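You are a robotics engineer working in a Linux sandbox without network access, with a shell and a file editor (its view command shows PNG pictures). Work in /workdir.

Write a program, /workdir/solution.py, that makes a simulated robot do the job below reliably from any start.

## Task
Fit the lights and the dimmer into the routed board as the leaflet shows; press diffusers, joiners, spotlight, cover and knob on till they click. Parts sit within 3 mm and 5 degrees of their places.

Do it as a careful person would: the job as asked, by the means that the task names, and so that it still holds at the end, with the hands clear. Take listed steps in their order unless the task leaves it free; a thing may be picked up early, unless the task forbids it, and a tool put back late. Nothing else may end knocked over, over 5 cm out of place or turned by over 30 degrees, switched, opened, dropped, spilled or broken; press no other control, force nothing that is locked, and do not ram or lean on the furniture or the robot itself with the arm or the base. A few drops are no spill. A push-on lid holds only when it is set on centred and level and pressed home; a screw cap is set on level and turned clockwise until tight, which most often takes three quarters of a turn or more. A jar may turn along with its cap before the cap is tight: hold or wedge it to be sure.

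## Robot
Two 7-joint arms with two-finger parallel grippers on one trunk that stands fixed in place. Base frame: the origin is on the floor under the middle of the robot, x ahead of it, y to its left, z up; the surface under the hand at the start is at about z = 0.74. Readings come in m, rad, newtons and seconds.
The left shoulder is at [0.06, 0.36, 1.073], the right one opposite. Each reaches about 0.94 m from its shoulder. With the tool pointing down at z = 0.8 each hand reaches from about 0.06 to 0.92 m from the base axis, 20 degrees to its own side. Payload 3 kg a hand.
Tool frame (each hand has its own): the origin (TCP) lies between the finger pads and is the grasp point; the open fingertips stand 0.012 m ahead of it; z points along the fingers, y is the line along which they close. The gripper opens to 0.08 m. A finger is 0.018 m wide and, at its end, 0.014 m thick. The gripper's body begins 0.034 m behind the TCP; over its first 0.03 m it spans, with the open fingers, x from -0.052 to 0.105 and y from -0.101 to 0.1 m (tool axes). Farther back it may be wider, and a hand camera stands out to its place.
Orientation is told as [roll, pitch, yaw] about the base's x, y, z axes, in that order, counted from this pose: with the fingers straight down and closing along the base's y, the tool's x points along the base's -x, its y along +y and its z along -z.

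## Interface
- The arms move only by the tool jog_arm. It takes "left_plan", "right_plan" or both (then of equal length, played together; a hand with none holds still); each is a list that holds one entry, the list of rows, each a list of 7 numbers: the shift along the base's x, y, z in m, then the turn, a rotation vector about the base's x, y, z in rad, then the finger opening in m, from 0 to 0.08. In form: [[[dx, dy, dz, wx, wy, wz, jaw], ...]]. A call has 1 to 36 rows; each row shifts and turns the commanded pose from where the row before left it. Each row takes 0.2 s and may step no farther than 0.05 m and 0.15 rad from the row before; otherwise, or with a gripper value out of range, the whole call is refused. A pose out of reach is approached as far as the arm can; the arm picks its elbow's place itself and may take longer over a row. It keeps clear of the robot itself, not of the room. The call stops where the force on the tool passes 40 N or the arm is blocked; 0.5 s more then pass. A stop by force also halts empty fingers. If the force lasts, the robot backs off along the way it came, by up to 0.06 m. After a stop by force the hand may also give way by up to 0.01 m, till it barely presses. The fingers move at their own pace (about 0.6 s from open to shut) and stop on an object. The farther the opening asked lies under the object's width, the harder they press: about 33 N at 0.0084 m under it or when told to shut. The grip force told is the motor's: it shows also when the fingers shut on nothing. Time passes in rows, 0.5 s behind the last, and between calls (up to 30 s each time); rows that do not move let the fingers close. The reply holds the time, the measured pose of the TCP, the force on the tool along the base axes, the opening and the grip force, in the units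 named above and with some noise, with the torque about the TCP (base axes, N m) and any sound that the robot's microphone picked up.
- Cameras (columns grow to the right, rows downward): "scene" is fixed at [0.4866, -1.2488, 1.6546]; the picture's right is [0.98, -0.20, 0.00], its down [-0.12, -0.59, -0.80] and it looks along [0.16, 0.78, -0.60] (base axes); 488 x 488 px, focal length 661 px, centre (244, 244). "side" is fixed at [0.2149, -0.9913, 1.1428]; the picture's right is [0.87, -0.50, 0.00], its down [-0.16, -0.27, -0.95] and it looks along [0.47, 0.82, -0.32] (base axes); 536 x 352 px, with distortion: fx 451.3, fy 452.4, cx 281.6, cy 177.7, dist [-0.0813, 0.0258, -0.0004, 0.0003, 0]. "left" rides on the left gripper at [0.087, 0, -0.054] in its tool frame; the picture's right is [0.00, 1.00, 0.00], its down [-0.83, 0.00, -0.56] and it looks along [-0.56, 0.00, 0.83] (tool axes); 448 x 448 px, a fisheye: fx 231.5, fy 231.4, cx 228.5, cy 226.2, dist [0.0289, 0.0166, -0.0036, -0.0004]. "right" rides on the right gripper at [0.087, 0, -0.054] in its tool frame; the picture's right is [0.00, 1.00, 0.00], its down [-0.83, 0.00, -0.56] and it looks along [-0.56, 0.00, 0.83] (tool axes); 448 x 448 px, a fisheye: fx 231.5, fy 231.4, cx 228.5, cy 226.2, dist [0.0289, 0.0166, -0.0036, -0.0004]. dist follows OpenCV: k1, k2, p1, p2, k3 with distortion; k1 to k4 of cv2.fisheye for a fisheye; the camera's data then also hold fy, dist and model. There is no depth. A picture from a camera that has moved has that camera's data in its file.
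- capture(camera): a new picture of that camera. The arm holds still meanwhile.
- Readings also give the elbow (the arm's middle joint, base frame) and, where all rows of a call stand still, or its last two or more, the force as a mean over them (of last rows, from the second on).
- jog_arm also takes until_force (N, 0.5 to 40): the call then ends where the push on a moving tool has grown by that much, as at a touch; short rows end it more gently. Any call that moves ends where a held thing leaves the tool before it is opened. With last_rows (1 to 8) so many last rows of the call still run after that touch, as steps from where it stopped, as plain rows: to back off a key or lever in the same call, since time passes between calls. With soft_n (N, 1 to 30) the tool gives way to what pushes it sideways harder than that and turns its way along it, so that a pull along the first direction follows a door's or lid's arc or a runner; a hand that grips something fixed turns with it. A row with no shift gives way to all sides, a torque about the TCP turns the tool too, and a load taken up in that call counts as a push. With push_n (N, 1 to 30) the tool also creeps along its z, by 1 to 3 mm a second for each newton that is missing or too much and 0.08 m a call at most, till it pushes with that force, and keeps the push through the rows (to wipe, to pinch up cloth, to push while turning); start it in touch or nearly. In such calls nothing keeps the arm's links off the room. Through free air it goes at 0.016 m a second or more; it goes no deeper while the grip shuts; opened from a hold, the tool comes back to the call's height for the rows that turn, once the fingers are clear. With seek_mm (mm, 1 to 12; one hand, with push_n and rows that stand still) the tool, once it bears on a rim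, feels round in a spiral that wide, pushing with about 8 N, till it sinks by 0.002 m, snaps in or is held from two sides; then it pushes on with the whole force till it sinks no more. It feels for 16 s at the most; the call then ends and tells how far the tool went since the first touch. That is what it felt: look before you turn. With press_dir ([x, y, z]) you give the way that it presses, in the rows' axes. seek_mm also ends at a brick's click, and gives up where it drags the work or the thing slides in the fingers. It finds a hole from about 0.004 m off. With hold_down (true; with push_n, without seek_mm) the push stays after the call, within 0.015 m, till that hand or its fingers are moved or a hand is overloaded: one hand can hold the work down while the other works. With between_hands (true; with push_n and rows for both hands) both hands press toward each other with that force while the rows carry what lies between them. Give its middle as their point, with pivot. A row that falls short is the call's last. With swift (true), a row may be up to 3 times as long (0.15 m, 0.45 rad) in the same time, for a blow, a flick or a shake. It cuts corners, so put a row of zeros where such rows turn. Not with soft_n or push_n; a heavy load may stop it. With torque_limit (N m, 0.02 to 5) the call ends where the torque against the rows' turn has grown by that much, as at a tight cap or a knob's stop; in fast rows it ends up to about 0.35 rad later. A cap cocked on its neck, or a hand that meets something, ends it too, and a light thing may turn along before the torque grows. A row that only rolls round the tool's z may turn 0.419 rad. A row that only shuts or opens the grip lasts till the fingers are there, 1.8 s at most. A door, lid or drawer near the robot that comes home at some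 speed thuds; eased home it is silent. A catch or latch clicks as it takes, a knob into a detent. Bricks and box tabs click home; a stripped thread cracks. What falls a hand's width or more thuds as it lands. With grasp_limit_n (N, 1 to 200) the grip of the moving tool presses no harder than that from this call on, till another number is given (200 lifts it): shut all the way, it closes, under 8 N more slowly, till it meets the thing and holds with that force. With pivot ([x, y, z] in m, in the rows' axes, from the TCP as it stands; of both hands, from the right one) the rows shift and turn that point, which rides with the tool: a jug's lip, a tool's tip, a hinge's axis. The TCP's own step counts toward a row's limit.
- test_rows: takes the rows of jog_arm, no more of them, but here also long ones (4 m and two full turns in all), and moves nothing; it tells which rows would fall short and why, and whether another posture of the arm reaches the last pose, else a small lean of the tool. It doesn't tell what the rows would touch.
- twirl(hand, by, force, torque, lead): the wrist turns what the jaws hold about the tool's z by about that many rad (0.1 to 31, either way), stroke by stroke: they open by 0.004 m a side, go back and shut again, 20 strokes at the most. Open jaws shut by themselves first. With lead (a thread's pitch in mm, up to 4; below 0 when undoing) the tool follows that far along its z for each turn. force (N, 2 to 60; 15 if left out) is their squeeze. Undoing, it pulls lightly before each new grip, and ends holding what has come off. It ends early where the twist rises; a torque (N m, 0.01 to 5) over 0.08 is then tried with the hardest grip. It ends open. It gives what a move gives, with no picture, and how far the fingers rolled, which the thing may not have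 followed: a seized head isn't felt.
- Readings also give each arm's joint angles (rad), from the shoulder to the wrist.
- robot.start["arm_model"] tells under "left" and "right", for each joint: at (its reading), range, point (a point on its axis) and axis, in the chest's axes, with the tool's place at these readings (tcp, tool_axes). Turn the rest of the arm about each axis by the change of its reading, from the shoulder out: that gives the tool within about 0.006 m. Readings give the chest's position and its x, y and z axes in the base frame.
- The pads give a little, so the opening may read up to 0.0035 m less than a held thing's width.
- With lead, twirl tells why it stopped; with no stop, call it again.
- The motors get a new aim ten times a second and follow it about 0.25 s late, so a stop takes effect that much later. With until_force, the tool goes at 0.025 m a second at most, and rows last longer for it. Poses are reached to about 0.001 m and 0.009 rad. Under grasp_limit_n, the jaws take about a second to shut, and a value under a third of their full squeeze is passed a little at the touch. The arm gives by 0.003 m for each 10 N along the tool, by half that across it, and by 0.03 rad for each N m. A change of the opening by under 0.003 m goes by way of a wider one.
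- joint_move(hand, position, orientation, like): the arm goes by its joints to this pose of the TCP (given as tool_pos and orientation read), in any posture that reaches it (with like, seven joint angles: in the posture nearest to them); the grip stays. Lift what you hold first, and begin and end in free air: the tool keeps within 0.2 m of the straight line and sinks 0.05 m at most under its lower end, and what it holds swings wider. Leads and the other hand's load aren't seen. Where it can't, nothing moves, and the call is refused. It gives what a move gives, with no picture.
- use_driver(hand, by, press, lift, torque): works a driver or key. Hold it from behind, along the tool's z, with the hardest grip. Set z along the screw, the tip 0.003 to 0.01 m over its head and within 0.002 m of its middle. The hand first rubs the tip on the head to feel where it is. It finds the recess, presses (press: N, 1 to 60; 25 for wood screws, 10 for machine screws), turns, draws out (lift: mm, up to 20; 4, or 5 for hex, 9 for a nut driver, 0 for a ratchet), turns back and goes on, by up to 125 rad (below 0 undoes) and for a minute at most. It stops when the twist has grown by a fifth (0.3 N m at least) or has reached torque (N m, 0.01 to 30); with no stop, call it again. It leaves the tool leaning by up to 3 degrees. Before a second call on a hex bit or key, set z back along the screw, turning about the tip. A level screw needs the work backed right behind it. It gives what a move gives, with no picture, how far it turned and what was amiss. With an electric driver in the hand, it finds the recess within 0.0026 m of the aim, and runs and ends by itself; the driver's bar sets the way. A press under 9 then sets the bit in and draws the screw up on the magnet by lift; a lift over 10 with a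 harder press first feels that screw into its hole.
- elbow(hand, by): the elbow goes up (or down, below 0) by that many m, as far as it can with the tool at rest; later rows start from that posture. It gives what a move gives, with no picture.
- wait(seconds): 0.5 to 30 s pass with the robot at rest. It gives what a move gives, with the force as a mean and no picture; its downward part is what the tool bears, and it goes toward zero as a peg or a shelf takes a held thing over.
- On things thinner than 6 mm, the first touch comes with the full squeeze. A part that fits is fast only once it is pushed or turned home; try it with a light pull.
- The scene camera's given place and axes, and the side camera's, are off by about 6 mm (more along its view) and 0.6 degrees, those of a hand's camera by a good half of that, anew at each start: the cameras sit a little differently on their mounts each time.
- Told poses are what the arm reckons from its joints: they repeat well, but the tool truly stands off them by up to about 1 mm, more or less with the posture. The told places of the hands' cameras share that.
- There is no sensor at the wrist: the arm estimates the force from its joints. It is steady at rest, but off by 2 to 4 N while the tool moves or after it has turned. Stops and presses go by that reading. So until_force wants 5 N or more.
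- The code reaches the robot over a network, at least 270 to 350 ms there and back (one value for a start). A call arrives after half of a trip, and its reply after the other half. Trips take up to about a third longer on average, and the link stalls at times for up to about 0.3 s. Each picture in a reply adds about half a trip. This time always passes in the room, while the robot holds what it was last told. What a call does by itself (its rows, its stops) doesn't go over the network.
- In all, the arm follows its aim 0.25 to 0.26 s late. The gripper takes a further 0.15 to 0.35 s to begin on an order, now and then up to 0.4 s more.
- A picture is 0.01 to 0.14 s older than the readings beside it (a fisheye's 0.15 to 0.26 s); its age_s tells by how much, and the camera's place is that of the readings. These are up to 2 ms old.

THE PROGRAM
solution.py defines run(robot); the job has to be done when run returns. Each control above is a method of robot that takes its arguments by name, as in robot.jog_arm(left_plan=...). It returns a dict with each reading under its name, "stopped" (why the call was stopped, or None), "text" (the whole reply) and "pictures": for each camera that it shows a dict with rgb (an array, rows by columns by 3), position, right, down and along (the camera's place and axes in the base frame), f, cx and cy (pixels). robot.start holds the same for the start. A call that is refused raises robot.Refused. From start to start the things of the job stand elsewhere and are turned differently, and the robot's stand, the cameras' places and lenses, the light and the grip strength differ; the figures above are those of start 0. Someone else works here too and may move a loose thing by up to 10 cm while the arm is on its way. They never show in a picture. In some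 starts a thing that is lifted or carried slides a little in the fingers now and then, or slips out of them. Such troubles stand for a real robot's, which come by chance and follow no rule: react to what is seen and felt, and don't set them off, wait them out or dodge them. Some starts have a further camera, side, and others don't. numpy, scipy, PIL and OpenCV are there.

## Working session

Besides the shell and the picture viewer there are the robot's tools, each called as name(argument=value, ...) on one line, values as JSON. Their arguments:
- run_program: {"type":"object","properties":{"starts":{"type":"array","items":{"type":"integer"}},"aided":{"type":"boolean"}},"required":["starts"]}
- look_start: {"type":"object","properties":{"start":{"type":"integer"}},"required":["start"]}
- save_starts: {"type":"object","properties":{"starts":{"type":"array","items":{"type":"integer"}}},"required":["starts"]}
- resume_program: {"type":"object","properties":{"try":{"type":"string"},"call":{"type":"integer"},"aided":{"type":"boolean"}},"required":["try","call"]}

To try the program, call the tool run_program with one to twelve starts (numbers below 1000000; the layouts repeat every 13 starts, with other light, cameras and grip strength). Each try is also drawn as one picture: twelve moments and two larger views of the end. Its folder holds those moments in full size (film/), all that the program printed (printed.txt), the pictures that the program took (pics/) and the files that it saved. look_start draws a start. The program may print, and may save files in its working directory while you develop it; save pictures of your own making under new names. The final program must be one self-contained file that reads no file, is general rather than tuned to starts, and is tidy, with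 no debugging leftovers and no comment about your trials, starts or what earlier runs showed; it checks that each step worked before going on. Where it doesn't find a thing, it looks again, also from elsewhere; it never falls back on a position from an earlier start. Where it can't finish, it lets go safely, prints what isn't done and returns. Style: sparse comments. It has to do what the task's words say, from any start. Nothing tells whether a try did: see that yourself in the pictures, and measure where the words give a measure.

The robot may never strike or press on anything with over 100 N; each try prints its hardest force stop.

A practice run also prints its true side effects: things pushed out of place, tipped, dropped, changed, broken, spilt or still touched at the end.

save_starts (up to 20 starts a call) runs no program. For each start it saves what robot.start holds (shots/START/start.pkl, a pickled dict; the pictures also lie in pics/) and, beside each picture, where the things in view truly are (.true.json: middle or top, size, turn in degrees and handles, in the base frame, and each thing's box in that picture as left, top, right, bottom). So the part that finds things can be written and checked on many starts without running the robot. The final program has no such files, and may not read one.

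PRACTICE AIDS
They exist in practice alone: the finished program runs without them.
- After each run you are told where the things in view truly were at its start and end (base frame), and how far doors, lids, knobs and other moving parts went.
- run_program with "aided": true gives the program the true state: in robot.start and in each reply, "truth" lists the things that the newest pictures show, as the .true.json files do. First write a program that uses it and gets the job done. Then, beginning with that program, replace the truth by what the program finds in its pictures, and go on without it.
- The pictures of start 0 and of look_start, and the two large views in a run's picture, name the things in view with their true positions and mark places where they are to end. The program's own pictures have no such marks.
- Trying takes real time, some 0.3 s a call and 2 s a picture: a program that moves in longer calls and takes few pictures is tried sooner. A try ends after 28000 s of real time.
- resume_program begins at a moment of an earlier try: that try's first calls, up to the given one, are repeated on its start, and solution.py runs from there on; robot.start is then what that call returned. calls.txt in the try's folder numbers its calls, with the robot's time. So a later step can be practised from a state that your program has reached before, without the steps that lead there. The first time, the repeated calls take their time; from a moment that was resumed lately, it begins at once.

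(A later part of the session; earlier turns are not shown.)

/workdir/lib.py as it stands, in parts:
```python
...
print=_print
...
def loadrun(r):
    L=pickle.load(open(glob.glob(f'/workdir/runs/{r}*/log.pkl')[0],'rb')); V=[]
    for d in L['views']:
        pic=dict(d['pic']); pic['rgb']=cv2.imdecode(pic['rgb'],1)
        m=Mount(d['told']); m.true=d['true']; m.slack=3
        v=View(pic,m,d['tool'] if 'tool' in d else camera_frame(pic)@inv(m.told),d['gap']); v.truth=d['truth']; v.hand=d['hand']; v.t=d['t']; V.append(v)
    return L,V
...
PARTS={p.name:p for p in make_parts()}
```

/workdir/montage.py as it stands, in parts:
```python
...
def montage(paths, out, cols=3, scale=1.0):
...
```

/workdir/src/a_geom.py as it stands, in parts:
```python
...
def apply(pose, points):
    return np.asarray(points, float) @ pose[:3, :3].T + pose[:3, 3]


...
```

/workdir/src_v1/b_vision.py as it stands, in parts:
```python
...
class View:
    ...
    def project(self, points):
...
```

```bash
cd /workdir && cat src/e_arm.py src/z_dev.py src/z_exp.py lib.py
```

```text
# ---------------------------------------------------------------- driving an arm

class Slipped(Exception):
    """What a hand held is gone."""


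class Arm:
    FINGERS_DOWN = np.diag([-1, 1, -1])

    def __init__(self, robot, name):
        start = robot.start
        self.robot, self.name, self.side = robot, name, 1 if name == "left" else -1
        shoulder = np.array(start["arm_model"][name]["point"][0]) @ start["chest axes"] + start["chest position"]
        self.reach = Reach(shoulder, self.side)
        self.parking = tool_at((0.5, 0.45 * self.side, 1.0), np.pi, 0)
        self.held, self.sounds = 0.0, ""
        self.read(start)
        self.aim, self.jaw, self.parked, self.easy_joints = self.tool, 0.08, False, list(self.joints)
        self.mount = Mount(inv(self.tool) @ camera_frame(start["pictures"][name]))

    def read(self, reply):
        rotation = Rotation.from_euler("xyz", reply[f"{self.name}_orientation"]).as_matrix() @ self.FINGERS_DOWN
        self.tool = frame(reply[f"{self.name}_tool_pos"], rotation)
        self.gap, self.force = reply[f"{self.name}_finger_gap"], np.array(reply[f"{self.name}_ft_force"])
        self.joints = reply[f"{self.name}_joint angles"]
        self.sounds += "".join(line for line in reply["text"].splitlines() if line.startswith("heard"))
        log_reply(self, reply)  # DEV
        if self.held and self.gap < max(self.held - 0.008, 0.003):
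            self.held, self.aim = 0.0, self.tool
            raise Slipped(self)

    @property
    def clicked(self):
        return self.sounds.rfind("snap") > self.sounds.rfind("pop")

    def follow(self, poses, jaw=None, speed=0.15, rest=0, **options):
        """Moves through the poses and then stands still for some rows; False if the call was stopped."""
        if jaw is not None:
            self.jaw, self.held = float(np.clip(jaw, 0, 0.08)), 0.0
        rows = []
        for before, after in zip([self.aim, *poses], poses):
            step = np.r_[after[:3, 3] - before[:3, 3], rotvec(after[:3, :3] @ before[:3, :3].T)]
            count = int(max(norm(step[:3]) / (speed * 0.2), norm(step[3:]) / 0.145)) + 1
            rows += [[*(step / count).tolist(), self.jaw]] * count
        rows += [[0.0] * 6 + [self.jaw]] * rest
        rows = sabotage(self, rows, speed)  # DEV
        self.parked = False
        for first in range(0, len(rows), 36):
            reply = self.robot.jog_arm(**{f"{self.name}_plan": [rows[first:first + 36]]}, **options)
            self.read(reply)
            if reply["stopped"]:
                self.aim = self.tool
                return False
        self.aim = poses[-1] if len(poses) else self.aim
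        return True

    def arrive(self, poses, jaw=None, **options):
        """Like follow, but tells whether the tool truly got there, and goes on from where it is."""
        arrived = self.follow(poses, jaw, rest=1, **options) and self.near(poses[-1], 0.004, 3 * DEG)
        if not arrived:
            print("fell short", self.name, rel(poses[-1], self.tool, np.eye(4)), self.joints)  # DEV
            self.read(self.robot.wait(seconds=0.5))
        self.aim = self.tool
        return arrived

    def near(self, pose, shift, angle):
        return norm(pose[:3, 3] - self.tool[:3, 3]) < shift and norm(rotvec(pose[:3, :3] @ self.tool[:3, :3].T)) < angle

    def unwind(self):
        """Goes by the joints to the parking pose, in an easy posture."""
        orientation = Rotation.from_matrix(self.parking[:3, :3] @ self.FINGERS_DOWN).as_euler("xyz")
        with contextlib.suppress(self.robot.Refused):
            self.read(self.robot.joint_move(hand=self.name, position=self.parking[:3, 3].tolist(),
                                            orientation=orientation.tolist(), like=self.easy_joints))
            self.aim = self.tool

    def open(self, gap):
        self.follow([], gap, rest=1)

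    def close_on(self, width):
        """Shuts the fingers; True if they stop on something of about that width."""
        self.open(0)
        self.held = self.gap if max(width - 0.008, 0.005) < self.gap < width + 0.004 else 0.0
        return self.held > 0

    def nudge(self, pose, **options):
        """Moves on from where the joints say the tool is, which makes up for the arm's small misses."""
        self.aim = self.tool
        return self.follow([pose], **{"speed": 0.03, "rest": 1} | options)

    def raised(self, height):
        """The aim, put that far over where the tool is."""
        return shifted(self.aim, UP * (self.tool[2, 3] + height - self.aim[2, 3]))

    def wiggle(self, radius, twist):
        """Circles round the aim, so that what bears on a rim finds its hole."""
        angles = np.arange(17) * np.pi / 6
        poses = [frame(self.aim[:3, 3] + radius * np.array([np.cos(a), np.sin(a), 0]),
                       turn(UP * twist * np.sin(2.25 * a)) @ self.aim[:3, :3]) for a in angles]
        self.follow([*poses, self.aim], rest=1)

    def look(self):
        reply = self.robot.capture(camera=self.name)
        view = View(reply["pictures"][self.name], self.mount, self.tool, self.gap)
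        log_view(self, view, reply)  # DEV
        return view


import pickle, sys, traceback
np.set_printoptions(suppress=True, precision=2, linewidth=200)
LOG = dict(views=[], hand=[], t=0, truth=None, lost=[])
OUT = []
_print = print
def print(*a, end="\n"): OUT.append(" ".join(map(str, a)) + end)
def P(*a): print("%6.1f" % LOG["t"], *a)
def log_reply(arm, reply):
    LOG["t"] = reply["time"]
    extra = [l[:160] for l in reply["text"].split("\n") if l and not l.startswith(("left", "right", "time", "chest", "stops so far"))]
    if reply["stopped"] or extra: P("   [%s] %s %s" % (arm.name, (reply["stopped"] or "")[:90], extra), arm.tool[:3, 3].round(3).tolist(), "F", arm.force)
def log_view(arm, view, reply):
    pic = dict(reply["pictures"][arm.name]); pic["rgb"] = cv2.imencode(".png", np.asarray(pic["rgb"], np.uint8))[1]
    LOG["truth"] = reply.get("truth")
    view.index = len(LOG["views"])
    LOG["views"].append(dict(pic=pic, tool=arm.tool, hand=arm.name, gap=arm.gap, told=arm.mount.told, true=arm.mount.true, truth=LOG["truth"], t=LOG["t"]))
def vs_truth(name, pose, shape=None):
    ts = [t for t in LOG["truth"] or [] if t["name"].endswith(name)]
    if not ts: return ""
    c = pose[:3, 3] if shape is None else apply(pose, shape.hull).mean(0) * 0 + apply(pose, UP * shape.hull[:, 2].max() / 2)
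    t = min(ts, key=lambda t: norm(c[:2] - t["centre"][:2]))
    return "truth d %s tilt %s/%.0f" % (((c - t["centre"]) * 1e3).round(1), t["tilt"], tilt_of(pose) / DEG)
def log_fit(tag, part, fit, q):
    name = part.name if part else "board"
    P("  v%d %s %s q %.2f seen %.2f at %s yaw %.1f" % (len(LOG["views"]) - 1, tag, name, q, fit.seen, fit.pose[:3, 3].round(4).tolist(), yaw_of(fit.pose) / DEG), vs_truth(name, fit.pose, part.shape if part else BOARD))
def rel(a, b, axes):
    R = axes[:3, :3]
    return np.r_[(b[:3, 3] - a[:3, 3]) @ R * 1e3, rotvec(b[:3, :3] @ a[:3, :3].T) @ R / DEG].round(1)
def log_hand(part, view, hold, same, slid):
    axes = flat(0, 0, 0, heading_of(view.tool)); p = view.tool @ hold
    LOG["hand"].append((view.index, part.name, hold))
    P("  v%d hand same %.2f %s slid %.2f %s" % (view.index, same.support, rel(p, same.pose, axes), slid.support, rel(p, slid.pose, axes)), vs_truth(part.name, p, part.shape))
def log_step(tag, arm, aim, free):
    P("   ", tag, "off", rel(aim, arm.tool, flat(0, 0, 0, heading_of(aim))), "Fz %.1f" % (arm.force[2] - free), arm.force, "gap %.4f" % arm.gap)
def log_seat(part, fit, board):
    P("  seat", part.name, "q %.2f" % fit.support, rel(board @ part.seat, fit.pose, board @ part.seat), vs_truth(part.name, fit.pose, part.shape))
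def log_move(job, m):
    f = lambda t: "-" if t is None else "(%.3f %.3f h%.0f)" % (t[0, 3], t[1, 3], heading_of(t) / DEG); r = job.arms[m.arm].reach
    P("== %s %s %s c%.1f lean %.0f %s>%s strain %.2f %.2f" % (m.kind, m.part.name, "LR"[m.arm], m.cost, np.arccos(-m.start[2, 2]) / DEG, f(m.start), f(m.end), r.strain(m.start), 0 if m.end is None else r.strain(m.end)))
def log_survey(job):
    print(); P("survey", [p.name for p in job.scene.parts if p.pose is None])
def log_lost(arm, part):
    P("LOST", part.name, "at", arm.tool[:3, 3].round(3).tolist(), "sabotage" if SAB.pop("done", 0) else "real")
    if LOG["truth"] is not None:
        arm.look(); P("   lies", [(t["centre"], t["tilt"]) for t in LOG["truth"] if t["name"].endswith(part.name)])
def log_meeting(giver, taker, part, hold):
    P("meeting", giver.name, giver.joints, taker.joints)
    if SAB.get("pictures"):
        LOG["hand"].append((taker.look().index, part.name, inv(taker.tool) @ giver.tool @ hold))
SAB = {}
def sabotage(arm, rows, speed):
    if arm.held > 0 and speed > 0.1 and len(rows) > 6 and arm.tool[2, 2] < -0.7 and SAB.get("left", 0) > 0 and SAB["rng"].random() < SAB["chance"]:
        k = int(SAB["rng"].integers(2, min(len(rows), 33) - 2)); SAB["left"] -= 1; SAB["done"] = 1
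        return rows[:k] + [r[:6] + [min(0.08, arm.held + 0.012)] for r in rows[k:k + 3]] + [[0.0] * 7] * 4
    return rows
def run(robot):
    job = Job(robot)
    try:
        (EXPERIMENT or Job.work)(job)
    except Exception:
        print(traceback.format_exc()); _print(traceback.format_exc()[-900:])
    finally:
        LOG["scene"] = [(p.name, p.pose, p.seated) for p in job.scene.parts], job.scene.board
        pickle.dump(LOG, open("log.pkl", "wb")); open("log.txt", "w").write("".join(OUT))
        _print("".join(l for l in "".join(OUT).splitlines(True) if any(k in l for k in ("LOST", "lies", "not ", "fell short")))[-700:])
EXPERIMENT = None
def flips(job):
    SAB["pictures"] = True
    job.survey(); sc = job.scene
    pickle.dump((sc.board, [p.pose for p in sc.parts]), open("poses.pkl", "wb"))
    by = {p.name: p for p in sc.parts}
    for name, roll in (("dimmer knob", 180), ("joiner", 180), ("medium light bar", 90), ("short light bar", 180), ("long diffuser", 180), ("medium diffuser", 90), ("dimmer cover", 180), ("spotlight", 180)):
        part = by[name]; true_shape, shape = part.shape, part.shape
        if part.pose is None: continue
        F = frame(shape.middle) @ frame(rotation=turn([roll * DEG, 0, 0])) @ frame(-shape.middle)
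        move = sc.stand_up(part, sc.terrain([part]))
        fake = Part(name, Shape([Prism(shape.body.size if roll == 180 else (shape.length / MM, shape.height / MM), 0, (shape.height if roll == 180 else shape.width) / MM)], [loop(20, 0)]), (), None, 0, 0.004, pose=part.pose @ F)
        if roll == 90: F = frame(shape.middle) @ frame(rotation=turn([roll * DEG, 0, 0])) @ frame(-fake.shape.middle); fake.pose = part.pose @ F
        if name == "spotlight": fake.shape = Shape([Prism(54, 0, 22)], [loop(20, 0)])
        if name == "medium diffuser": fake.shape.width = 0.017
        move = sc.stand_up(fake, sc.terrain([part]), [part]); move.part = part
        log_move(job, move); arm = job.arms[move.arm]
        try:
            hold = job.pick(arm, move)
            if hold is None: continue
            real = job.as_gripped, job.in_hand, job.confirm
            job.as_gripped = lambda a, p, h, d: (LOG["hand"].append((a.look().index, name, h @ inv(F))), h)[1]
            job.in_hand = lambda p, h, v: h
            job.confirm = lambda *a: None
            job.stand_up(arm, fake, hold @ F)
            job.as_gripped, job.in_hand, job.confirm = real
        except Slipped:
            P("slipped"); continue
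        if fake.pose is None: continue
        part.pose = fake.pose @ inv(F); P("put", name, part.pose.round(4).tolist())
        for h in (0.2, 0.13):
            v = job.look_at(part.centre, h); LOG["lost"].append((v.index, name, part.pose))
EXPERIMENT = flips
import glob,pickle,time
exec(''.join(open(f).read() for f in sorted(glob.glob('/workdir/src/*.py'))))
print=_print
np.set_printoptions(suppress=True,precision=2,linewidth=200)
from montage import montage
NOM=frame([0.087,0,-0.054],np.array([[0,1,0],[-0.8267,0,-0.5627],[-0.5627,0,0.8267]]).T); NOM[:3,:3]=turn(rotvec(NOM[:3,:3]))
def tpose(t): return flat(t['centre'][0],t['centre'][1],t['foot_top_z'][0],t['yaw']*DEG)
def alltruth(S):
    T={}
    for c in S:
        for t in c['truth'] or []: T.setdefault((t['name'],round(t['centre'][0],2),round(t['centre'][1],2)) if 'joiner' in t['name'] else t['name'],t)
    return list(T.values())
def shape_of(n):
    for k,l in LENGTHS.items():
        if n==k+' light bar': return light_bar(l)
        if n==k+' diffuser': return diffuser(l)
    return {'round joiner':JOINER,'round spotlight':SPOTLIGHT,'dimmer module':MODULE,'dimmer cover':COVER,'dimmer knob':KNOB,'routed board':BOARD}.get(n)
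def overlay(v,shape,pose,k=3,size=None,bodies=()):
    rows=shape.edges(apply(inv(pose),v.camera[:3,3])); p=v.project(apply(pose,rows[:,:3])); m=v.clear(bodies)
    im=v.rgb[:,:,::-1].copy(); im[m==0]*=0.8
    im=cv2.resize(im.astype(np.uint8),None,fx=k,fy=k,interpolation=cv2.INTER_CUBIC)
    for q in p: cv2.circle(im,tuple(((q+.5)*k-.5).round().astype(int).tolist()),1,(0,0,255),-1)
    if size:
        c=((v.project(apply(pose,shape.middle))+.5)*k).clip(0,448*k)
        im=cv2.getRectSubPix(im,(size,size),(float(c[0]),float(c[1])))
    return im
def survey(s):
    S=pickle.load(open(glob.glob(f'/workdir/runs/00[89]_start{s}/shots.pkl')[0],'rb'))
    M={h:Mount(NOM) for h in('left','right')}
    V={h:[View(c,M[h],frame(c['tool'],c['R']),c['gap']) for c in S if c['hand']==h] for h in M}
    return S,M,V,alltruth(S)
def loadrun(r):
    L=pickle.load(open(glob.glob(f'/workdir/runs/{r}*/log.pkl')[0],'rb')); V=[]
    for d in L['views']:
        pic=dict(d['pic']); pic['rgb']=cv2.imdecode(pic['rgb'],1)
        m=Mount(d['told']); m.true=d['true']; m.slack=3
        v=View(pic,m,d['tool'] if 'tool' in d else camera_frame(pic)@inv(m.told),d['gap']); v.truth=d['truth']; v.hand=d['hand']; v.t=d['t']; V.append(v)
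    return L,V
def truth(v,name,near=None):
    ts=[t for t in v.truth if t['name'].endswith(name)]
    return min(ts,key=lambda t:0 if near is None else norm(np.array(t['centre'][:2])-near[:2]))
PARTS={p.name:p for p in make_parts()}
```

```bash
cd /workdir && cat src/f_job.py
```

```text
# ---------------------------------------------------------------- the job

# x, distance to the arm's side of the board, z, heading (left arm) and lean
SURVEY = [(0.68, 0.33, 0.94, 180, 0), (0.73, 0.04, 0.92, 180, 0), (0.73, 0.06, 0.88, 90, 5),
          (0.72, 0.03, 0.90, 0, 20), (0.66, 0.28, 0.92, 0, 15), (0.80, 0.33, 0.92, 0, 25)]
OVERVIEW = Grid((0.45, -0.75), (1.1, 0.65), 0.002)
HOVER = 0.04


class Job:
    def __init__(self, robot):
        self.robot = robot
        self.arms = [Arm(robot, "left"), Arm(robot, "right")]
        self.scene = Scene([arm.reach for arm in self.arms])
        self.open = np.ones(OVERVIEW.size, np.float32)

    # moving about

    def fly(self, arm, goal, jaw=None, part=None, hold=None):
        """Takes the hand, and the part that it holds, over everything to the goal."""
        load = apply(hold, part.shape.skin) if part else None
        terrain = self.scene.terrain([part])
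        return arm.arrive(route(arm.reach, arm.aim, arm.joints[6], goal, terrain, max(arm.gap, jaw or 0), load), jaw)

    def park(self, arm):
        if not self.fly(arm, arm.parking):
            arm.unwind()
        arm.parked = True

    def travel(self, arm, goal, jaw=None, part=None, hold=None):
        """Flies to the goal with the other arm out of the way; if stopped, once more from higher up."""
        for other in self.arms:
            if other is not arm and not other.parked:
                self.park(other)
        if self.fly(arm, goal, jaw, part, hold):
            return True
        arm.arrive([arm.raised(0.06)])
        if not part:
            self.park(arm)
            arm.unwind()
        return self.fly(arm, goal, jaw, part, hold)

    # looking

    def survey(self):
        """Finds the board, calibrates both hand cameras on it and maps the table."""
        scene = self.scene
        views = [View(self.robot.start["pictures"][arm.name], arm.mount, arm.tool, arm.gap) for arm in self.arms]
        board = find_board(views)
        for arm, y in zip(self.arms * 2, (0.02, -0.05, 0.2, -0.25)):
            if board is None:
                self.travel(arm, tool_at((0.72, y, 0.94), np.pi, 0))
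                board = find_board([arm.look()])
        if board is None:
            return False
        views = []
        for arm in self.arms:
            own = []
            for x, aside, z, heading, lean in SURVEY:
                self.travel(arm, tool_at((x, board[1, 3] + aside * arm.side, z), heading * DEG * arm.side, lean * DEG))
                own.append(arm.look())
            board = calibrate(arm.mount, own, board)
            if board is None:
                return False
            views += own
        scene.board = levelled(board, TABLE)
        maps = colour_maps(views, OVERVIEW, scene.board)
        table, cells = table_top(maps, OVERVIEW, scene.board), OVERVIEW.index(MAP.points())
        red = cv2.morphologyEx((maps["red"] > 0.5).astype(np.uint8), cv2.MORPH_OPEN, disc(0.012, OVERVIEW))
        scene.fixed[cv2.dilate(red, disc(0.015, OVERVIEW))[cells] > 0] = TABLE + 0.11
        leaflet = find_leaflet(maps, OVERVIEW, scene.board)
        scene.add_leaflet(flat(scene.board[0, 3] + 0.16, scene.board[1, 3], TABLE) if leaflet is None else leaflet)
        scene.table = table[cells]
        self.open = cv2.dilate(table.astype(np.uint8), disc(0.02, OVERVIEW)) * (scene.fixed < TABLE + 0.001)[MAP.index(OVERVIEW.points())]
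        maps["open"] *= self.open * ~OVERVIEW.footprint(apply(scene.board, BOARD.hull), 0.004)
        find_parts(scene.parts, views, maps, OVERVIEW, scene.board)
        return True

    def confirm(self, part, view, doubt=3):
        """Refines a loose part's place, or forgets it if the view shows that it isn't there."""
        bodies, axes = self.scene.bodies([part]), np.eye(4)
        fit = fit_shape(part.shape, part.pose, [view], standing(part.shape, doubt), bodies, axes)
        quality = fit.support * (likeness(part, fit.pose, [view], bodies) if upright(part.pose) else 1)
        log_fit("confirm", part, fit, quality)  # DEV
        if fit.seen > 0.6 and quality < 0.36:
            part.forget()
        elif fit.seen > 0.6 or quality > 0.55:
            spin = rotvec(fit.pose[:3, :3] @ part.pose[:3, :3].T)[2]
            part.pose = frame(np.r_[fit.pose[:2, 3], part.pose[2, 3]], turn(spin * UP) @ part.pose[:3, :3])

    def vantage(self, point, height, arms):
        """The easiest arm and tool pose from which a hand camera looks down at the point."""
        tools = tool_at(point, *corners(np.arange(24) * 15 * DEG, LEANS).T)
        sight = tools[:, :3, :3] @ [-0.33, 0, 0.944]
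        tools[:, :3, 3] -= sight * height + tools[:, :3, :3] @ arms[0].mount.told[:3, 3]
        terrain = self.scene.terrain()
        blocked = np.maximum(terrain.sink(tools, BODY, True), terrain.sink(tools, finger_points(0.08), True)) > -0.01
        costs = [3 * arm.reach.strain(tools) ** 4 + 10 * sight[:, 2] + 100 * blocked + 0.5 * arm.parked
                 + 0.1 * abs(arm.reach.posture(tools)[2] - arm.joints[6]) for arm in arms]
        arm, best = np.unravel_index(np.argmin(costs), np.shape(costs))
        return arms[arm], tools[best]

    def look_at(self, point, height=0.22):
        arm, tool = self.vantage(point, height, self.arms)
        self.travel(arm, tool, 0.08)
        return arm.look()

    def search(self, part):
        """Looks for a part, first where it was last, then all over the table."""
        scene, views = self.scene, []
        points = corners((0.64, 0.82), scene.board[1, 3] + np.array([-0.45, -0.28, 0, 0.24, 0.38]), (TABLE,))
        last = points[8 if part.shape.period == np.pi else 1] if part.last is None else part.last
        for point in [last, *sorted(points, key=lambda point: norm(point - last))]:
            views = views[-3:] + [self.look_at(np.r_[point[:2], TABLE])]
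            for other in scene.known():
                if not other.seated and norm(other.centre - point) < 0.15:
                    self.confirm(other, views[-1:])
            bodies = scene.bodies()
            maps = colour_maps(views, OVERVIEW, scene.board, bodies)
            maps["open"] *= self.open
            find_parts([other for other in scene.parts if other.pose is None], views, maps, OVERVIEW, scene.board, bodies)
            if part.pose is not None:
                return True
        return False

    def board_in(self, view, bodies=()):
        """The board as this view shows it, with the small errors of the arm's reckoning in it."""
        scene = self.scene
        for doubt, search in ((1.5, (6,)), (6, (24, 10, 4))):
            fit = fit_shape(BOARD, scene.board, [view], (doubt, doubt, 0.6, 0.25, 0.25, 0.4 * doubt),
                            [*scene.bodies(), *bodies], search=search)
            log_fit("board", None, fit, fit.support)  # DEV
            if fit.support > 0.55:
                scene.move_board(levelled(fit.pose, TABLE))
                return fit.pose
        return None

    # picking up and putting down

    def approach(self, arm, move):
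        """Goes over the part and has a close look; gives the move's start pose for where the part truly is."""
        part, before = move.part, move.part.pose
        if not self.travel(arm, shifted(move.start, UP * HOVER), move.width + 0.02):
            return None
        view = arm.look()
        for other in self.scene.known():
            if not other.seated and distance(other.hull, apply(before, part.shape.hull)) < 0.035:
                self.confirm(other, view)
        if part.pose is None or norm(part.pose[:3, 3] - before[:3, 3]) > 0.008:
            return None
        return part.pose @ inv(before) @ move.start

    def pick(self, arm, move):
        """Grips the part and gives its pose in the tool frame."""
        part, tool = move.part, self.approach(arm, move)
        room = -1 if tool is None else self.scene.terrain([part]).room(tool[None], move.width)[0]
        if room < ROOMS[1]:
            return None
        opening = move.width + 2 * max(room - 0.0015, 0.0015)
        hold, doubt = inv(tool) @ part.pose, 1 if upright(part.pose) else 3
        part.forget()
        if arm.follow([shifted(tool, UP * 0.025), tool], opening, speed=0.025, until_force=10) and arm.close_on(move.width):
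            return self.as_gripped(arm, part, inv(arm.tool) @ tool @ hold, doubt)
        self.release(arm, opening)
        return None

    def as_gripped(self, arm, part, hold, doubt):
        """Measures a fresh hold, starting from the pose into which the pads have pushed the part."""
        view, hold = arm.look(), between_pads(part.shape, hold)
        spread = (doubt, 0.8, 0.4 * doubt, 0.4 * doubt, 0.6 * doubt ** 2, 0.5)
        fit = fit_shape(part.shape, view.tool @ hold, [view], spread, self.scene.bodies([part]),
                        flat(0, 0, 0, heading_of(view.tool)), search=(6 * doubt, 4))
        log_fit("gripped", part, fit, fit.support)  # DEV
        return inv(view.tool) @ fit.pose if fit.support > 0.4 else hold

    def in_hand(self, part, hold, view):
        """The part's pose in the tool frame, if it is seen; between flat pads it can only slide and pitch."""
        axes, pose = flat(0, 0, 0, heading_of(view.tool)), view.tool @ hold
        same = fit_shape(part.shape, pose, [view], (0.6, 0.15, 0.4, 0.1, 0.5, 0.15), axes=axes, search=(3,))
        slid = fit_shape(part.shape, pose, [view], (4, 0.3, 4, 0.1, 6, 0.2), axes=axes, search=(20, 8, 4))
        log_hand(part, view, hold, same, slid)  # DEV
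        fit = slid if slid.support > same.support + 0.05 else same
        return inv(view.tool) @ fit.pose if fit.support > 0.42 else None

    def release(self, arm, gap):
        eased = arm.raised(-0.0003)
        arm.follow([eased] if eased[2, 3] > arm.aim[2, 3] + 0.001 else [], speed=0.04)
        arm.follow([arm.aim, shifted(arm.aim, UP * 0.015), shifted(arm.aim, UP * HOVER)], gap, speed=0.08)

    def set_down(self, arm, part, hold, place, gap):
        """Carries the part to a free place, lowers it till it touches, and sees how it stands."""
        if not self.travel(arm, shifted(place @ inv(hold), UP * 0.012), None, part, hold):
            place = levelled(arm.tool @ hold, rest_height(self.scene.board, arm.tool[:3, 3]))
        seen = self.in_hand(part, hold, arm.look())
        hold = hold if seen is None else seen
        tool = shifted(arm.tool, UP * (rest_height(self.scene.board, place[:3, 3]) + 0.0005
                                       - apply(arm.tool @ hold, part.shape.hull)[:, 2].min()))
        arm.follow([shifted(tool, UP * 0.006), tool], speed=0.025, until_force=8)
        pose = arm.tool @ hold
        part.pose = levelled(pose, rest_height(self.scene.board, pose[:3, 3]))
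        self.release(arm, gap)
        if seen is None or tilt_of(pose) > 8 * DEG:
            part.forget()
        else:
            self.confirm(part, arm.look())

    def stand_up(self, arm, part, hold):
        """Puts a held part down upright; the other hand takes it over where one hand can't turn it that far."""
        rest = stance(part.shape, arm.tool, hold, arm.held)
        if rest is None:
            arm, hold = self.hand_over(arm, part, hold)
            rest = stance(part.shape, arm.tool, hold, arm.held)
        if rest is None:
            rest = resting(part.shape, waiting_pose(arm.tool) @ hold)
        place, gap = self.scene.resting_place(part, arm.reach, rest, hold, arm.held, arm.tool[:3, 3])
        self.set_down(arm, part, hold, place, gap)

    def hand_over(self, giver, part, hold):
        """Gives the arm that holds the part afterwards, and its hold."""
        cost, take = best_take(part, hold, giver.held)
        if not np.isfinite(cost):
            return giver, hold
        taker, between = self.arms[giver.side > 0], hold @ take
        tools = meeting(self.scene.reaches, between if giver.side > 0 else inv(between))
        given, taken = tools[::giver.side]
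        opening, width = part.shape.width + 0.008, giver.held
        ready = self.travel(giver, waiting_pose(given), None, part, hold) and giver.arrive([backed(given, 0.16), given])
        if ready:
            taken = giver.tool @ between
            ready = (self.fly(taker, waiting_pose(taken), opening) and taker.arrive([backed(taken, 0.16), backed(taken, 0.04)]))
            log_meeting(giver, taker, part, hold)  # DEV
            ready = ready and taker.arrive([taken], speed=0.025, until_force=10) and taker.close_on(part.shape.width)
        keeper, other = (taker, giver) if ready else (giver, taker)
        if not other.parked:
            other.open(width + 0.008 if ready else opening)
            other.arrive([backed(other.tool, 0.04)], speed=0.05)
            self.withdraw(other, 0.12)
            self.park(other)
        self.withdraw(keeper, 0.04)
        return keeper, self.as_gripped(taker, part, inv(take), 2) if ready else hold

    def withdraw(self, arm, by):
        tool = backed(arm.tool, by)
        arm.arrive([tool, frame(tool[:3, 3], waiting_pose(tool)[:3, :3])])

    # fitting

    def line_up(self, arm, part, hold):
        """Brings the held part just over its seat; gives the hold and the tool pose at which it is home."""
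        for _ in range(4):
            view = arm.look()
            seen = self.in_hand(part, hold, view)
            hold = hold if seen is None else seen
            board = self.board_in(view, [apply(view.tool @ hold, solid.hull) for solid in part.shape.solids])
            if seen is None or board is None:
                return hold, None
            home = aligned(part.shape, hold, arm.tool, board @ part.seat)
            if self.scene.terrain([part]).sink(shifted(home, UP * part.let_go), finger_points(arm.gap)) > 0.001:
                return hold, None
            if arm.near(shifted(home, UP * (arm.tool - home)[2, 3]), 0.004, 2 * DEG):
                break
            arm.nudge(shifted(home, UP * (part.depth + 0.012)))
        for height in (0.008, 0.005, 0.002):
            if not arm.nudge(shifted(home, UP * (part.depth + height)), until_force=10):
                return hold, None
            log_step("over", arm, home, arm.force[2])  # DEV
        return hold, home

    def sink_to(self, arm, part, goal, slack):
        """Bears down lightly toward the goal, and feels round if the tool stays above it."""
        free = arm.force[2]  # DEV
        arm.nudge(goal, speed=0.015, rest=2)
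        for radius in (0.0012, 0.0022, None):
            log_step("sink %s" % radius, arm, goal, free)  # DEV
            if arm.tool[2, 3] - goal[2, 3] < slack or arm.clicked:
                return True
            if radius:
                arm.wiggle(radius, 0.3 * radius / part.shape.length * (not part.shape.round))
        return False

    def press(self, arm, home, free):
        """Presses harder step by step until it clicks."""
        for below in np.arange(0.002, 0.022, 0.003):
            if arm.clicked or arm.force[2] - free > 22 or not arm.follow([shifted(home, -UP * below)], speed=0.02, rest=2):
                break
            log_step("press", arm, home, free)  # DEV

    def insert(self, arm, part, hold, move):
        entered, above = False, part.depth - part.let_go + 0.012
        if self.travel(arm, shifted(move.end, UP * above), None, part, hold):
            for _ in range(2):
                hold, home = self.line_up(arm, part, hold)
                if home is None:
                    break
                free, arm.sounds = arm.force[2], ""
                entered = self.sink_to(arm, part, shifted(home, UP * (part.depth - 0.004)), 0.001)
                if entered:
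                    break
                arm.follow([arm.raised(0.012)], speed=0.04)
        if not entered:
            self.stand_up(arm, part, hold)
            self.check_board()
            return
        if part.clicks:
            self.press(arm, home, free)
        else:
            arm.follow([shifted(home, UP * part.let_go)], speed=0.015)
        self.release(arm, max(move.end_gap - 0.003, move.width + 0.003))
        part.pose = self.scene.board @ part.seat
        part.seated = arm.clicked or self.touch(arm, part)
        if not part.seated:
            part.forget()
            self.check_board()
        elif not part.clicks:
            self.measure_seat(part, arm.look())

    def touch(self, arm, part):
        """Feels with shut fingertips whether the part is down in its seat, and helps it home."""
        heading, lean = heading_of(arm.tool), np.arccos(-arm.tool[2, 2].clip(-1, 1))
        tool = fingertips_on(apply(part.pose, UP * part.shape.hull[:, 2].max()), heading, lean)
        down = arm.follow([shifted(tool, UP * 0.025), shifted(tool, UP * 0.012)], 0, speed=0.025, rest=1, until_force=10)
        free = arm.force[2]
        if down:
            down = self.sink_to(arm, part, shifted(tool, -UP * 0.0025), 0.0042) and arm.force[2] - free > 1.5
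        if part.clicks and arm.tool[2, 3] - tool[2, 3] < 0.007:
            self.press(arm, tool, free)
            down = arm.clicked or abs(arm.tool[2, 3] - tool[2, 3]) < 0.001
        arm.follow([arm.raised(0.015), arm.raised(HOVER)], speed=0.06)
        arm.open(0.06)
        return down

    def measure_seat(self, base, view):
        """Moves the seats of the parts that go on a fitted one to where it lies in its pocket."""
        board = self.board_in(view)
        if board is not None:
            fit = fit_shape(base.shape, board @ base.seat, [view], (0.6, 0.6, 0.3, 0.1, 0.1, 0.6),
                            self.scene.bodies([base]), search=(5,))
            log_seat(base, fit, board)  # DEV
            for part in self.scene.parts:
                if part.base is base and fit.support > 0.5:
                    part.seat = levelled(inv(board) @ fit.pose, part.seat[2, 3])

    def drag(self, arm, move):
        part, tool = move.part, self.approach(arm, move)
        if tool is None:
            return
        arm.follow([shifted(tool, UP * 0.008)], move.end_gap, rest=4)
        free, shift = arm.force[2], (move.end - move.start)[:3, 3]
        for below in np.arange(0.003, 0.016, 0.002):
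            arm.follow([shifted(tool, -UP * below)], speed=0.02, rest=2)
            log_step("drag", arm, tool, free)  # DEV
            if arm.force[2] - free > 6:
                break
        start = arm.tool
        arm.follow([shifted(arm.aim, shift)], speed=0.025, rest=2)
        log_step("dragged", arm, shifted(tool, shift), free)  # DEV
        part.pose = shifted(part.pose, (arm.tool - start)[:3, 3] * [1, 1, 0])
        part.forget()
        arm.follow([arm.raised(HOVER)], speed=0.06)

    def perform(self, move):
        log_move(self, move)  # DEV
        arm, part, start = self.arms[move.arm], move.part, move.part.pose
        if move.kind == "drag":
            return self.drag(arm, move)
        try:
            hold = self.pick(arm, move)
            if hold is None:
                return
            if move.kind == "fit":
                self.insert(arm, part, hold, move)
            elif move.kind == "set down":
                self.set_down(arm, part, hold, move.end @ inv(move.start) @ start, max(move.end_gap - 0.003, move.width + 0.003))
            else:
                self.stand_up(arm, part, hold)
        except Slipped as slip:
            arm = slip.args[0]
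            log_lost(arm, part)  # DEV
            part.last, part.pose = arm.tool[:3, 3], None
            for each in self.arms:
                if each.tool[2, 2] > -0.7:
                    self.withdraw(each, 0.12)
            arm.arrive([arm.raised(HOVER)])

    def fit(self, part):
        for _ in range(14):
            for lost in self.scene.parts:
                if lost.pose is None and not self.search(lost) and lost is part:
                    return False
            move = self.scene.next_move(part)
            if not np.isfinite(move.cost):
                return False
            self.perform(move)
            if part.seated:
                return True
        return False

    def check_board(self):
        self.board_in(self.look_at(self.scene.board[:3, 3], 0.26))

    # the board

    def pull_board(self, goal):
        """Pinches the near rim of the board and slides it to the goal."""
        scene = self.scene
        place, width = min(RIMS, key=lambda rim: (scene.board @ rim[0])[0, 3])
        rim = Part("rim", Shape([Prism((20, width / MM), 0, 24)], [loop(20, 0)]), (), place, 0, 0.0165)
        rim.shape.period = np.pi
        terrain = scene.terrain()
        here = Grips(rim, scene.board @ place, scene.reaches, None)
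        move = link("pull", rim, here, Grips(rim, goal @ place, scene.reaches, None))
        arm = self.arms[move.arm]
        end = goal @ inv(scene.board) @ move.start
        self.travel(arm, shifted(move.start, UP * HOVER), width + 0.006)
        before = scene.board
        self.board_in(arm.look())
        tool = scene.board @ inv(before) @ move.start
        if arm.follow([shifted(tool, UP * 0.02), tool], speed=0.025, until_force=10):
            arm.open(0)
            print("rim gap", arm.gap, width)  # DEV
            start = arm.tool
            arm.follow([end], speed=0.05, rest=1)
            log_step("pulled", arm, end, 0)  # DEV
            scene.move_board(levelled(arm.tool @ inv(start) @ scene.board, TABLE))
        self.release(arm, width + 0.005)
        self.board_in(arm.look())

    def bring_board(self):
        scene = self.scene
        goal = scene.work_place()
        print("board", scene.board[:2, 3], "to", goal[:2, 3])  # DEV
        for _ in range(10):
            blockers = scene.in_the_way(goal)
            if not blockers:
                break
            move = cheapest(scene.out_of_the_way(part, [apply(goal, BOARD.hull)], goal) for part in blockers)
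            if not np.isfinite(move.cost):
                return
            self.perform(move)
            if move.part.pose is None:
                self.search(move.part)
        if norm(goal[:2, 3] - scene.board[:2, 3]) > 0.01:
            self.pull_board(goal)

    def return_board(self, home):
        """Pushes the board back with both fingertips on its near edge."""
        scene = self.scene
        if norm(home[:2, 3] - scene.board[:2, 3]) < 0.015:
            return
        yaw = wrap(yaw_of(scene.board), np.pi / 2)
        ahead = flat(0, 0, 0, yaw)[:3, 0]
        back = (apply(scene.board, BOARD.hull) - scene.board[:3, 3]) @ ahead
        shift = home[:3, 3] - scene.board[:3, 3]
        tool = tool_at(scene.board[:3, 3] + ahead * (back.min() - 0.011) + UP * 0.02, yaw + np.pi, 0)
        arm = min(self.arms, key=lambda arm: arm.reach.strain(shifted(tool, shift)) + 0.01 * arm.parked)
        self.travel(arm, shifted(tool, UP * HOVER - ahead * 0.008), 0.08)
        if arm.follow([shifted(tool, -ahead * 0.008)], speed=0.025, until_force=10):
            start = arm.tool
            arm.follow([tool, shifted(tool, shift)], speed=0.04, until_force=20)
            log_step("pushed", arm, shifted(tool, shift), 0)  # DEV
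            scene.move_board(shifted(scene.board, (arm.tool - start)[:3, 3] * [1, 1, 0] - ahead * 0.01))
            arm.follow([shifted(arm.aim, -ahead * 0.008)])
        arm.follow([arm.raised(HOVER + 0.02)])

    def work(self):
        if not self.survey():
            return
        log_survey(self)  # DEV
        home = self.scene.board
        for part in self.scene.parts:
            if part.pose is None:
                self.search(part)
        self.bring_board()
        for part in self.scene.parts:
            if not self.fit(part):
                print("not fitted:", part.name)
        self.return_board(home)
        for arm in self.arms:
            self.park(arm)
```

```bash
cd /workdir && cat t10.py; cat montage.py; cat t7.py; ls runs; tail -40 runs/015*/log.txt
```

```text
from lib import *
L,V=loadrun('015')
print([t['size'] for t in V[3].truth if 'diff' in t['name']], [ (t['name'],t['size']) for t in V[8].truth if 'diff' not in t['name']])
def prof(v,pose,x,z,ys):
    pts=apply(pose,np.array([[[x+dx,y,z] for y in ys] for dx in np.arange(-8,9,1)])*MM)
    return v.sample(v.rgb,v.project(pts)).mean((0,2))
import matplotlib; matplotlib.use('Agg'); import matplotlib.pyplot as plt
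fig,ax=plt.subplots(2,2,figsize=(14,8))
ys=np.arange(-12,12,0.1)
for i,name,pose in L['lost']:
    if name=='long diffuser':
        pose=shifted(pose,UP*0.0025)
        for x in (-20,20): ax[0,0].plot(ys,prof(V[i],pose,x,0,ys))
for i,name,hold in L['hand'][:]:
    if name=='long diffuser':
        for x in (-35,35): ax[0,1].plot(ys,prof(V[i],V[i].tool@hold,x,0,ys),label='%d %d'%(i,x))
    if name=='medium diffuser':
        p=V[i].tool@hold@frame((0,0,0.0085),turn([np.pi/2,0,0]))
        s=np.sign(apply(inv(p),V[i].camera[:3,3])[2]); 
        for x in (-20,20): ax[1,0].plot(ys+8.5,prof(V[i],p,x,9*s,ys),label='%d %d'%(i,x))
for a in ax.ravel(): a.grid(); a.legend(); a.set_xticks(np.arange(*np.round(a.get_xlim()),1))
plt.tight_layout(); plt.savefig('v/a.png',dpi=90)
import sys, cv2, numpy as np
def montage(paths, out, cols=3, scale=1.0):
    ims=[cv2.imread(p) if isinstance(p,str) else p for p in paths]
    ims=[cv2.resize(i,None,fx=scale,fy=scale,interpolation=cv2.INTER_CUBIC if scale>1 else cv2.INTER_AREA) for i in ims]
    h=max(i.shape[0] for i in ims); w=max(i.shape[1] for i in ims)
    rows=(len(ims)+cols-1)//cols
    M=np.zeros((rows*h,cols*w,3),np.uint8)
    for k,i in enumerate(ims):
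        M[k//cols*h:k//cols*h+i.shape[0],k%cols*w:k%cols*w+i.shape[1]]=i
    cv2.imwrite(out,M)
if __name__=='__main__':
    montage(sys.argv[4:],sys.argv[1],int(sys.argv[2]),float(sys.argv[3]))
from lib import *
import sys
REACH=[Reach((0.06,0.36,1.073),1),Reach((0.06,-0.36,1.073),-1)]
def mkscene(s):
    f=f'/tmp/sc{s}.pkl'
    try: B,lf,top,red,T=pickle.load(open(f,'rb'))
    except Exception:
        S,M,V,T=survey(s); b=tpose([t for t in T if 'board' in t['name']][0])
        for h in M: B=calibrate(M[h],V[h][1:],b)
        vs=V['left'][1:]+V['right'][1:]
        g=Grid((0.45,-0.75),(1.1,0.65),0.002); m=colour_maps(vs,g,B)
        lf=find_leaflet(m,g,B); top=table_top(m,g,B); idx=g.index(MAP.points())
        red=cv2.dilate(cv2.morphologyEx((m['red']>.5).astype(np.uint8),cv2.MORPH_OPEN,disc(0.012,g)),disc(0.015,g))[idx]>0
        top=top[idx]; pickle.dump((B,lf,top,red,T),open(f,'wb'))
    sc=Scene(REACH); sc.board=flat(*B[:2,3],TABLE,yaw_of(B)); sc.table=top; sc.add_leaflet(lf); sc.fixed[red]=TABLE+0.11
    T=list(T)
    for p in sc.parts:
        t=[t for t in T if t['name'].endswith(p.name)][0]; T.remove(t); p.pose=tpose(t)
    return sc
def desc(m):
    f=lambda t:'(%.2f %.2f h%4.0f)'%(t[0,3],t[1,3],heading_of(t)/DEG)
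    if m.end is None: return '%s %s %s c%.1f w%.0f %s'%(m.kind,m.part.name,'LR'[m.arm],m.cost,m.width*1e3,f(m.start))
    return '%s %s %s c%.1f l%.0f %s>%s st %.2f %.2f'%(m.kind,m.part.name,'LR'[m.arm],m.cost,np.arccos(-m.start[2,2])/DEG,f(m.start),f(m.end),REACH[m.arm].strain(m.start),REACH[m.arm].strain(m.end))
def do(sc,m):
    if m.kind=='stand up':
        hold=inv(m.start)@m.part.pose; r=stance(m.part.shape,m.start,hold,m.width)
        m.part.pose=levelled(*(lambda p:(p,rest_height(sc.board,p[:3,3])))(sc.resting_place(m.part,REACH[m.arm],r,hold,m.width,m.start[:3,3])[0])); return
    m.part.pose=m.end@inv(m.start)@m.part.pose
    if m.kind=='fit': m.part.seated=True; m.part.pose=sc.board@m.part.seat
if __name__=='__main__':
  for s in map(int,sys.argv[2:]):
    sc=mkscene(s); t0=time.time(); goal=sc.work_place(); v=int(sys.argv[1])
    print('== layout',s-13,'board',sc.board[:2,3],'%.0f'%(yaw_of(sc.board)/DEG),'pull %.3f'%(sc.board[0,3]-goal[0,3]),[p.name for p in sc.in_the_way(goal)],'%.1fs'%(time.time()-t0))
    for p in sc.in_the_way(goal):
        m=sc.out_of_the_way(p,[grown(sc.swept(goal),0.0)] if 0 else [apply(goal,BOARD.hull)],goal)
        if m.part is None: print('  FAIL clear',p.name); continue
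        print('  ',desc(m)); do(sc,m)
    sc.move_board(goal)
    for p in sc.parts:
        for k in range(6):
            t0=time.time(); m=sc.next_move(p)
            if not np.isfinite(m.cost): print('  FAIL',p.name); p.seated=True; p.pose=sc.board@p.seat; break
            if v or m.kind!='fit' or m.cost>4.5: print('  ',desc(m),'%.1fs'%(time.time()-t0))
            do(sc,m)
            if p.seated: break
002_start0
003_start0
004_start7
005_start7
006_start0
007_start7
008_start13
008_start14
008_start15
008_start16
008_start17
008_start18
008_start19
009_start20
009_start21
009_start22
009_start23
009_start24
009_start25
010_start34
011_start34
012_start11
013_start11
014_start26
014_start28
014_start29
014_start30
015_start26
  78.3   v12 confirm dimmer knob q 0.57 seen 1.00 at [0.7231, -0.6082, 0.7401] yaw 0.0 truth d [ 0.1 -0.2  0.1] tilt 0/0
  83.2   v13 gripped dimmer knob q 0.63 seen 0.51 at [0.7236, -0.608, 0.7403] yaw 0.0 truth d [0.6 0.  0.3] tilt 0/0
 103.5 meeting right [0.077, 0.621, 0.227, 1.838, 1.655, 1.187, -0.489] [-0.457, 0.777, 0.826, 1.881, 1.332, 0.909, -2.005]
 134.2 put dimmer knob [[-0.1021, -0.9948, 0.0, 0.6256], [-0.9948, 0.1021, -0.0, -0.0115], [0.0, -0.0, -1.0, 0.758], [0.0, 0.0, 0.0, 1.0]]
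 141.0 == stand up joiner R c6.4 lean 20 (0.815 -0.414 h171)>- strain 0.00 0.00
 154.2   v20 confirm joiner q 0.74 seen 1.00 at [0.8153, -0.4133, 0.7401] yaw 0.0 
 159.3   v21 gripped joiner q 0.41 seen 0.68 at [0.8155, -0.4129, 0.7406] yaw 0.0 
 180.8 meeting right [0.572, 0.593, -0.325, 1.904, 1.908, 1.325, 0.506] [-0.857, 1.487, 1.384, 2.053, 0.122, 0.255, -3.444]
 210.1 put joiner [[-0.4152, 0.9097, -0.0, 0.8095], [0.9097, 0.4152, -0.0, 0.2437], [0.0, -0.0, -1.0, 0.762], [0.0, 0.0, 0.0, 1.0]]
 216.6 == stand up medium light bar L c6.4 lean 15 (0.736 0.270 h32)>- strain 0.00 0.00
 220.5   v28 confirm medium light bar q 0.81 seen 1.00 at [0.7361, 0.2695, 0.7398] yaw 32.4 
 220.5   v28 confirm long diffuser q 0.95 seen 0.51 at [0.7195, 0.1891, 0.7401] yaw 172.2 
 225.2   v29 gripped medium light bar q 0.70 seen 0.67 at [0.7362, 0.2691, 0.7396] yaw 32.2 
 242.9 meeting left [-0.503, 0.874, 1.082, 1.902, 0.082, 0.424, -3.311] [0.738, 0.525, -0.518, 1.749, 1.286, 1.079, -0.234]
 273.9 put medium light bar [[0.4172, 0.0, 0.9088, 0.6191], [-0.9088, 0.0, 0.4172, -0.2873], [0.0, -1.0, 0.0, 0.749], [0.0, 0.0, 0.0, 1.0]]
 281.5 == stand up short light bar L c5.0 lean 0 (0.615 0.293 h115)>- strain 0.00 0.00
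 292.2   v36 confirm short light bar q 0.78 seen 1.00 at [0.6152, 0.293, 0.7397] yaw 25.7 
 297.3   v37 gripped short light bar q 0.72 seen 0.65 at [0.6152, 0.293, 0.7399] yaw 25.5 
 317.2 meeting left [-0.48, 0.974, 0.953, 1.799, 1.248, 0.866, 0.431] [0.414, 0.654, -0.278, 1.859, 1.826, 1.58, -1.155]
 346.9 put short light bar [[-0.0887, -0.9961, 0.0, 0.6182], [-0.9961, 0.0887, -0.0, -0.1001], [0.0, -0.0, -1.0, 0.756], [0.0, 0.0, 0.0, 1.0]]
 354.7 == stand up long diffuser L c5.2 lean 0 (0.719 0.189 h172)>- strain 0.00 0.00
 367.0   v44 confirm long diffuser q 0.82 seen 1.00 at [0.72, 0.189, 0.74] yaw 172.1 
 371.6   v45 gripped long diffuser q 0.84 seen 0.54 at [0.7199, 0.189, 0.74] yaw 172.1 
 390.4 meeting left [-0.225, 0.785, 0.609, 1.784, 1.501, 1.101, 0.126] [0.304, 0.787, -0.166, 1.716, 1.784, 1.548, 0.14]
 420.8 put long diffuser [[-0.9077, -0.4196, 0.0, 0.7443], [-0.4196, 0.9077, -0.0, -0.4367], [0.0, -0.0, -1.0, 0.7545], [0.0, 0.0, 0.0, 1.0]]
 428.4 == stand up medium diffuser L c6.8 lean 30 (0.869 0.278 h32)>- strain 0.05 0.00
 440.0   v52 confirm medium diffuser q 0.71 seen 1.00 at [0.9041, 0.2997, 0.7401] yaw 32.4 
 444.8   v53 gripped medium diffuser q 0.77 seen 0.72 at [0.9044, 0.2995, 0.7399] yaw 32.4 
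 463.0 meeting left [-0.543, 0.984, 1.136, 1.833, 0.079, 0.559, -3.367] [0.421, 0.572, -0.243, 1.66, 1.199, 1.183, 0.08]
 497.1 put medium diffuser [[-0.9093, 0.0, 0.416, 0.6549], [-0.416, -0.0, -0.9093, 0.1863], [0.0, -1.0, 0.0, 0.749], [0.0, 0.0, 0.0, 1.0]]
 503.8 == stand up dimmer cover R c5.3 lean 20 (0.853 -0.485 h130)>- strain 0.21 0.00
 512.7   v60 confirm dimmer cover q 0.83 seen 1.00 at [0.8524, -0.4837, 0.7403] yaw 39.7 
 517.9   v61 gripped dimmer cover q 0.75 seen 0.61 at [0.8525, -0.4842, 0.7405] yaw 39.7 
 539.7 meeting right [0.623, 0.634, -0.405, 1.854, 1.862, 1.405, 0.476] [-0.866, 1.583, 1.4, 1.988, -0.136, 0.394, -3.412]
 572.8 put dimmer cover [[-0.9123, -0.4096, 0.0, 0.6422], [-0.4096, 0.9123, -0.0, 0.2513], [0.0, -0.0, -1.0, 0.755], [0.0, 0.0, 0.0, 1.0]]
 579.4 == stand up spotlight R c5.0 lean 0 (0.726 -0.350 h-163)>- strain 0.00 0.00
 589.7   v68 confirm spotlight q 0.75 seen 1.00 at [0.7258, -0.3498, 0.7401] yaw 5.5 
 594.8   v69 gripped spotlight q 0.65 seen 0.61 at [0.7264, -0.3495, 0.7404] yaw 5.5 
 613.5 meeting right [2.377, -1.504, -1.784, 1.89, 0.422, 0.496, 0.634] [-0.367, 0.799, 0.688, 1.82, 1.401, 1.103, -1.698]
 645.4 put spotlight [[0.4114, -0.9114, 0.0, 0.7304], [-0.9114, -0.4114, 0.0, 0.276], [0.0, -0.0, -1.0, 0.762], [0.0, 0.0, 0.0, 1.0]]
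```

```bash
cd /workdir && cat > t10.py <<'E'
from lib import *
L,V=loadrun('015')
ims=[]
for i,name,pose in L['lost']:
    v=V[i]; c=v.project(apply(pose,PARTS[name].shape.middle))
    im=cv2.getRectSubPix(v.rgb[:,:,::-1].astype(np.uint8).copy(),(150,150),(float(c[0]),float(c[1])))
    ims.append(cv2.resize(im,None,fx=2.4,fy=2.4,interpolation=cv2.INTER_CUBIC))
montage(ims,'v/a.png',4)
print([(i,n) for i,n,p in L['lost']])
E
python t10.py
```

```text
[(18, 'dimmer knob'), (19, 'dimmer knob'), (26, 'joiner'), (27, 'joiner'), (34, 'medium light bar'), (35, 'medium light bar'), (42, 'short light bar'), (43, 'short light bar'), (50, 'long diffuser'), (51, 'long diffuser'), (58, 'medium diffuser'), (59, 'medium diffuser'), (66, 'dimmer cover'), (67, 'dimmer cover'), (74, 'spotlight'), (75, 'spotlight')]
```

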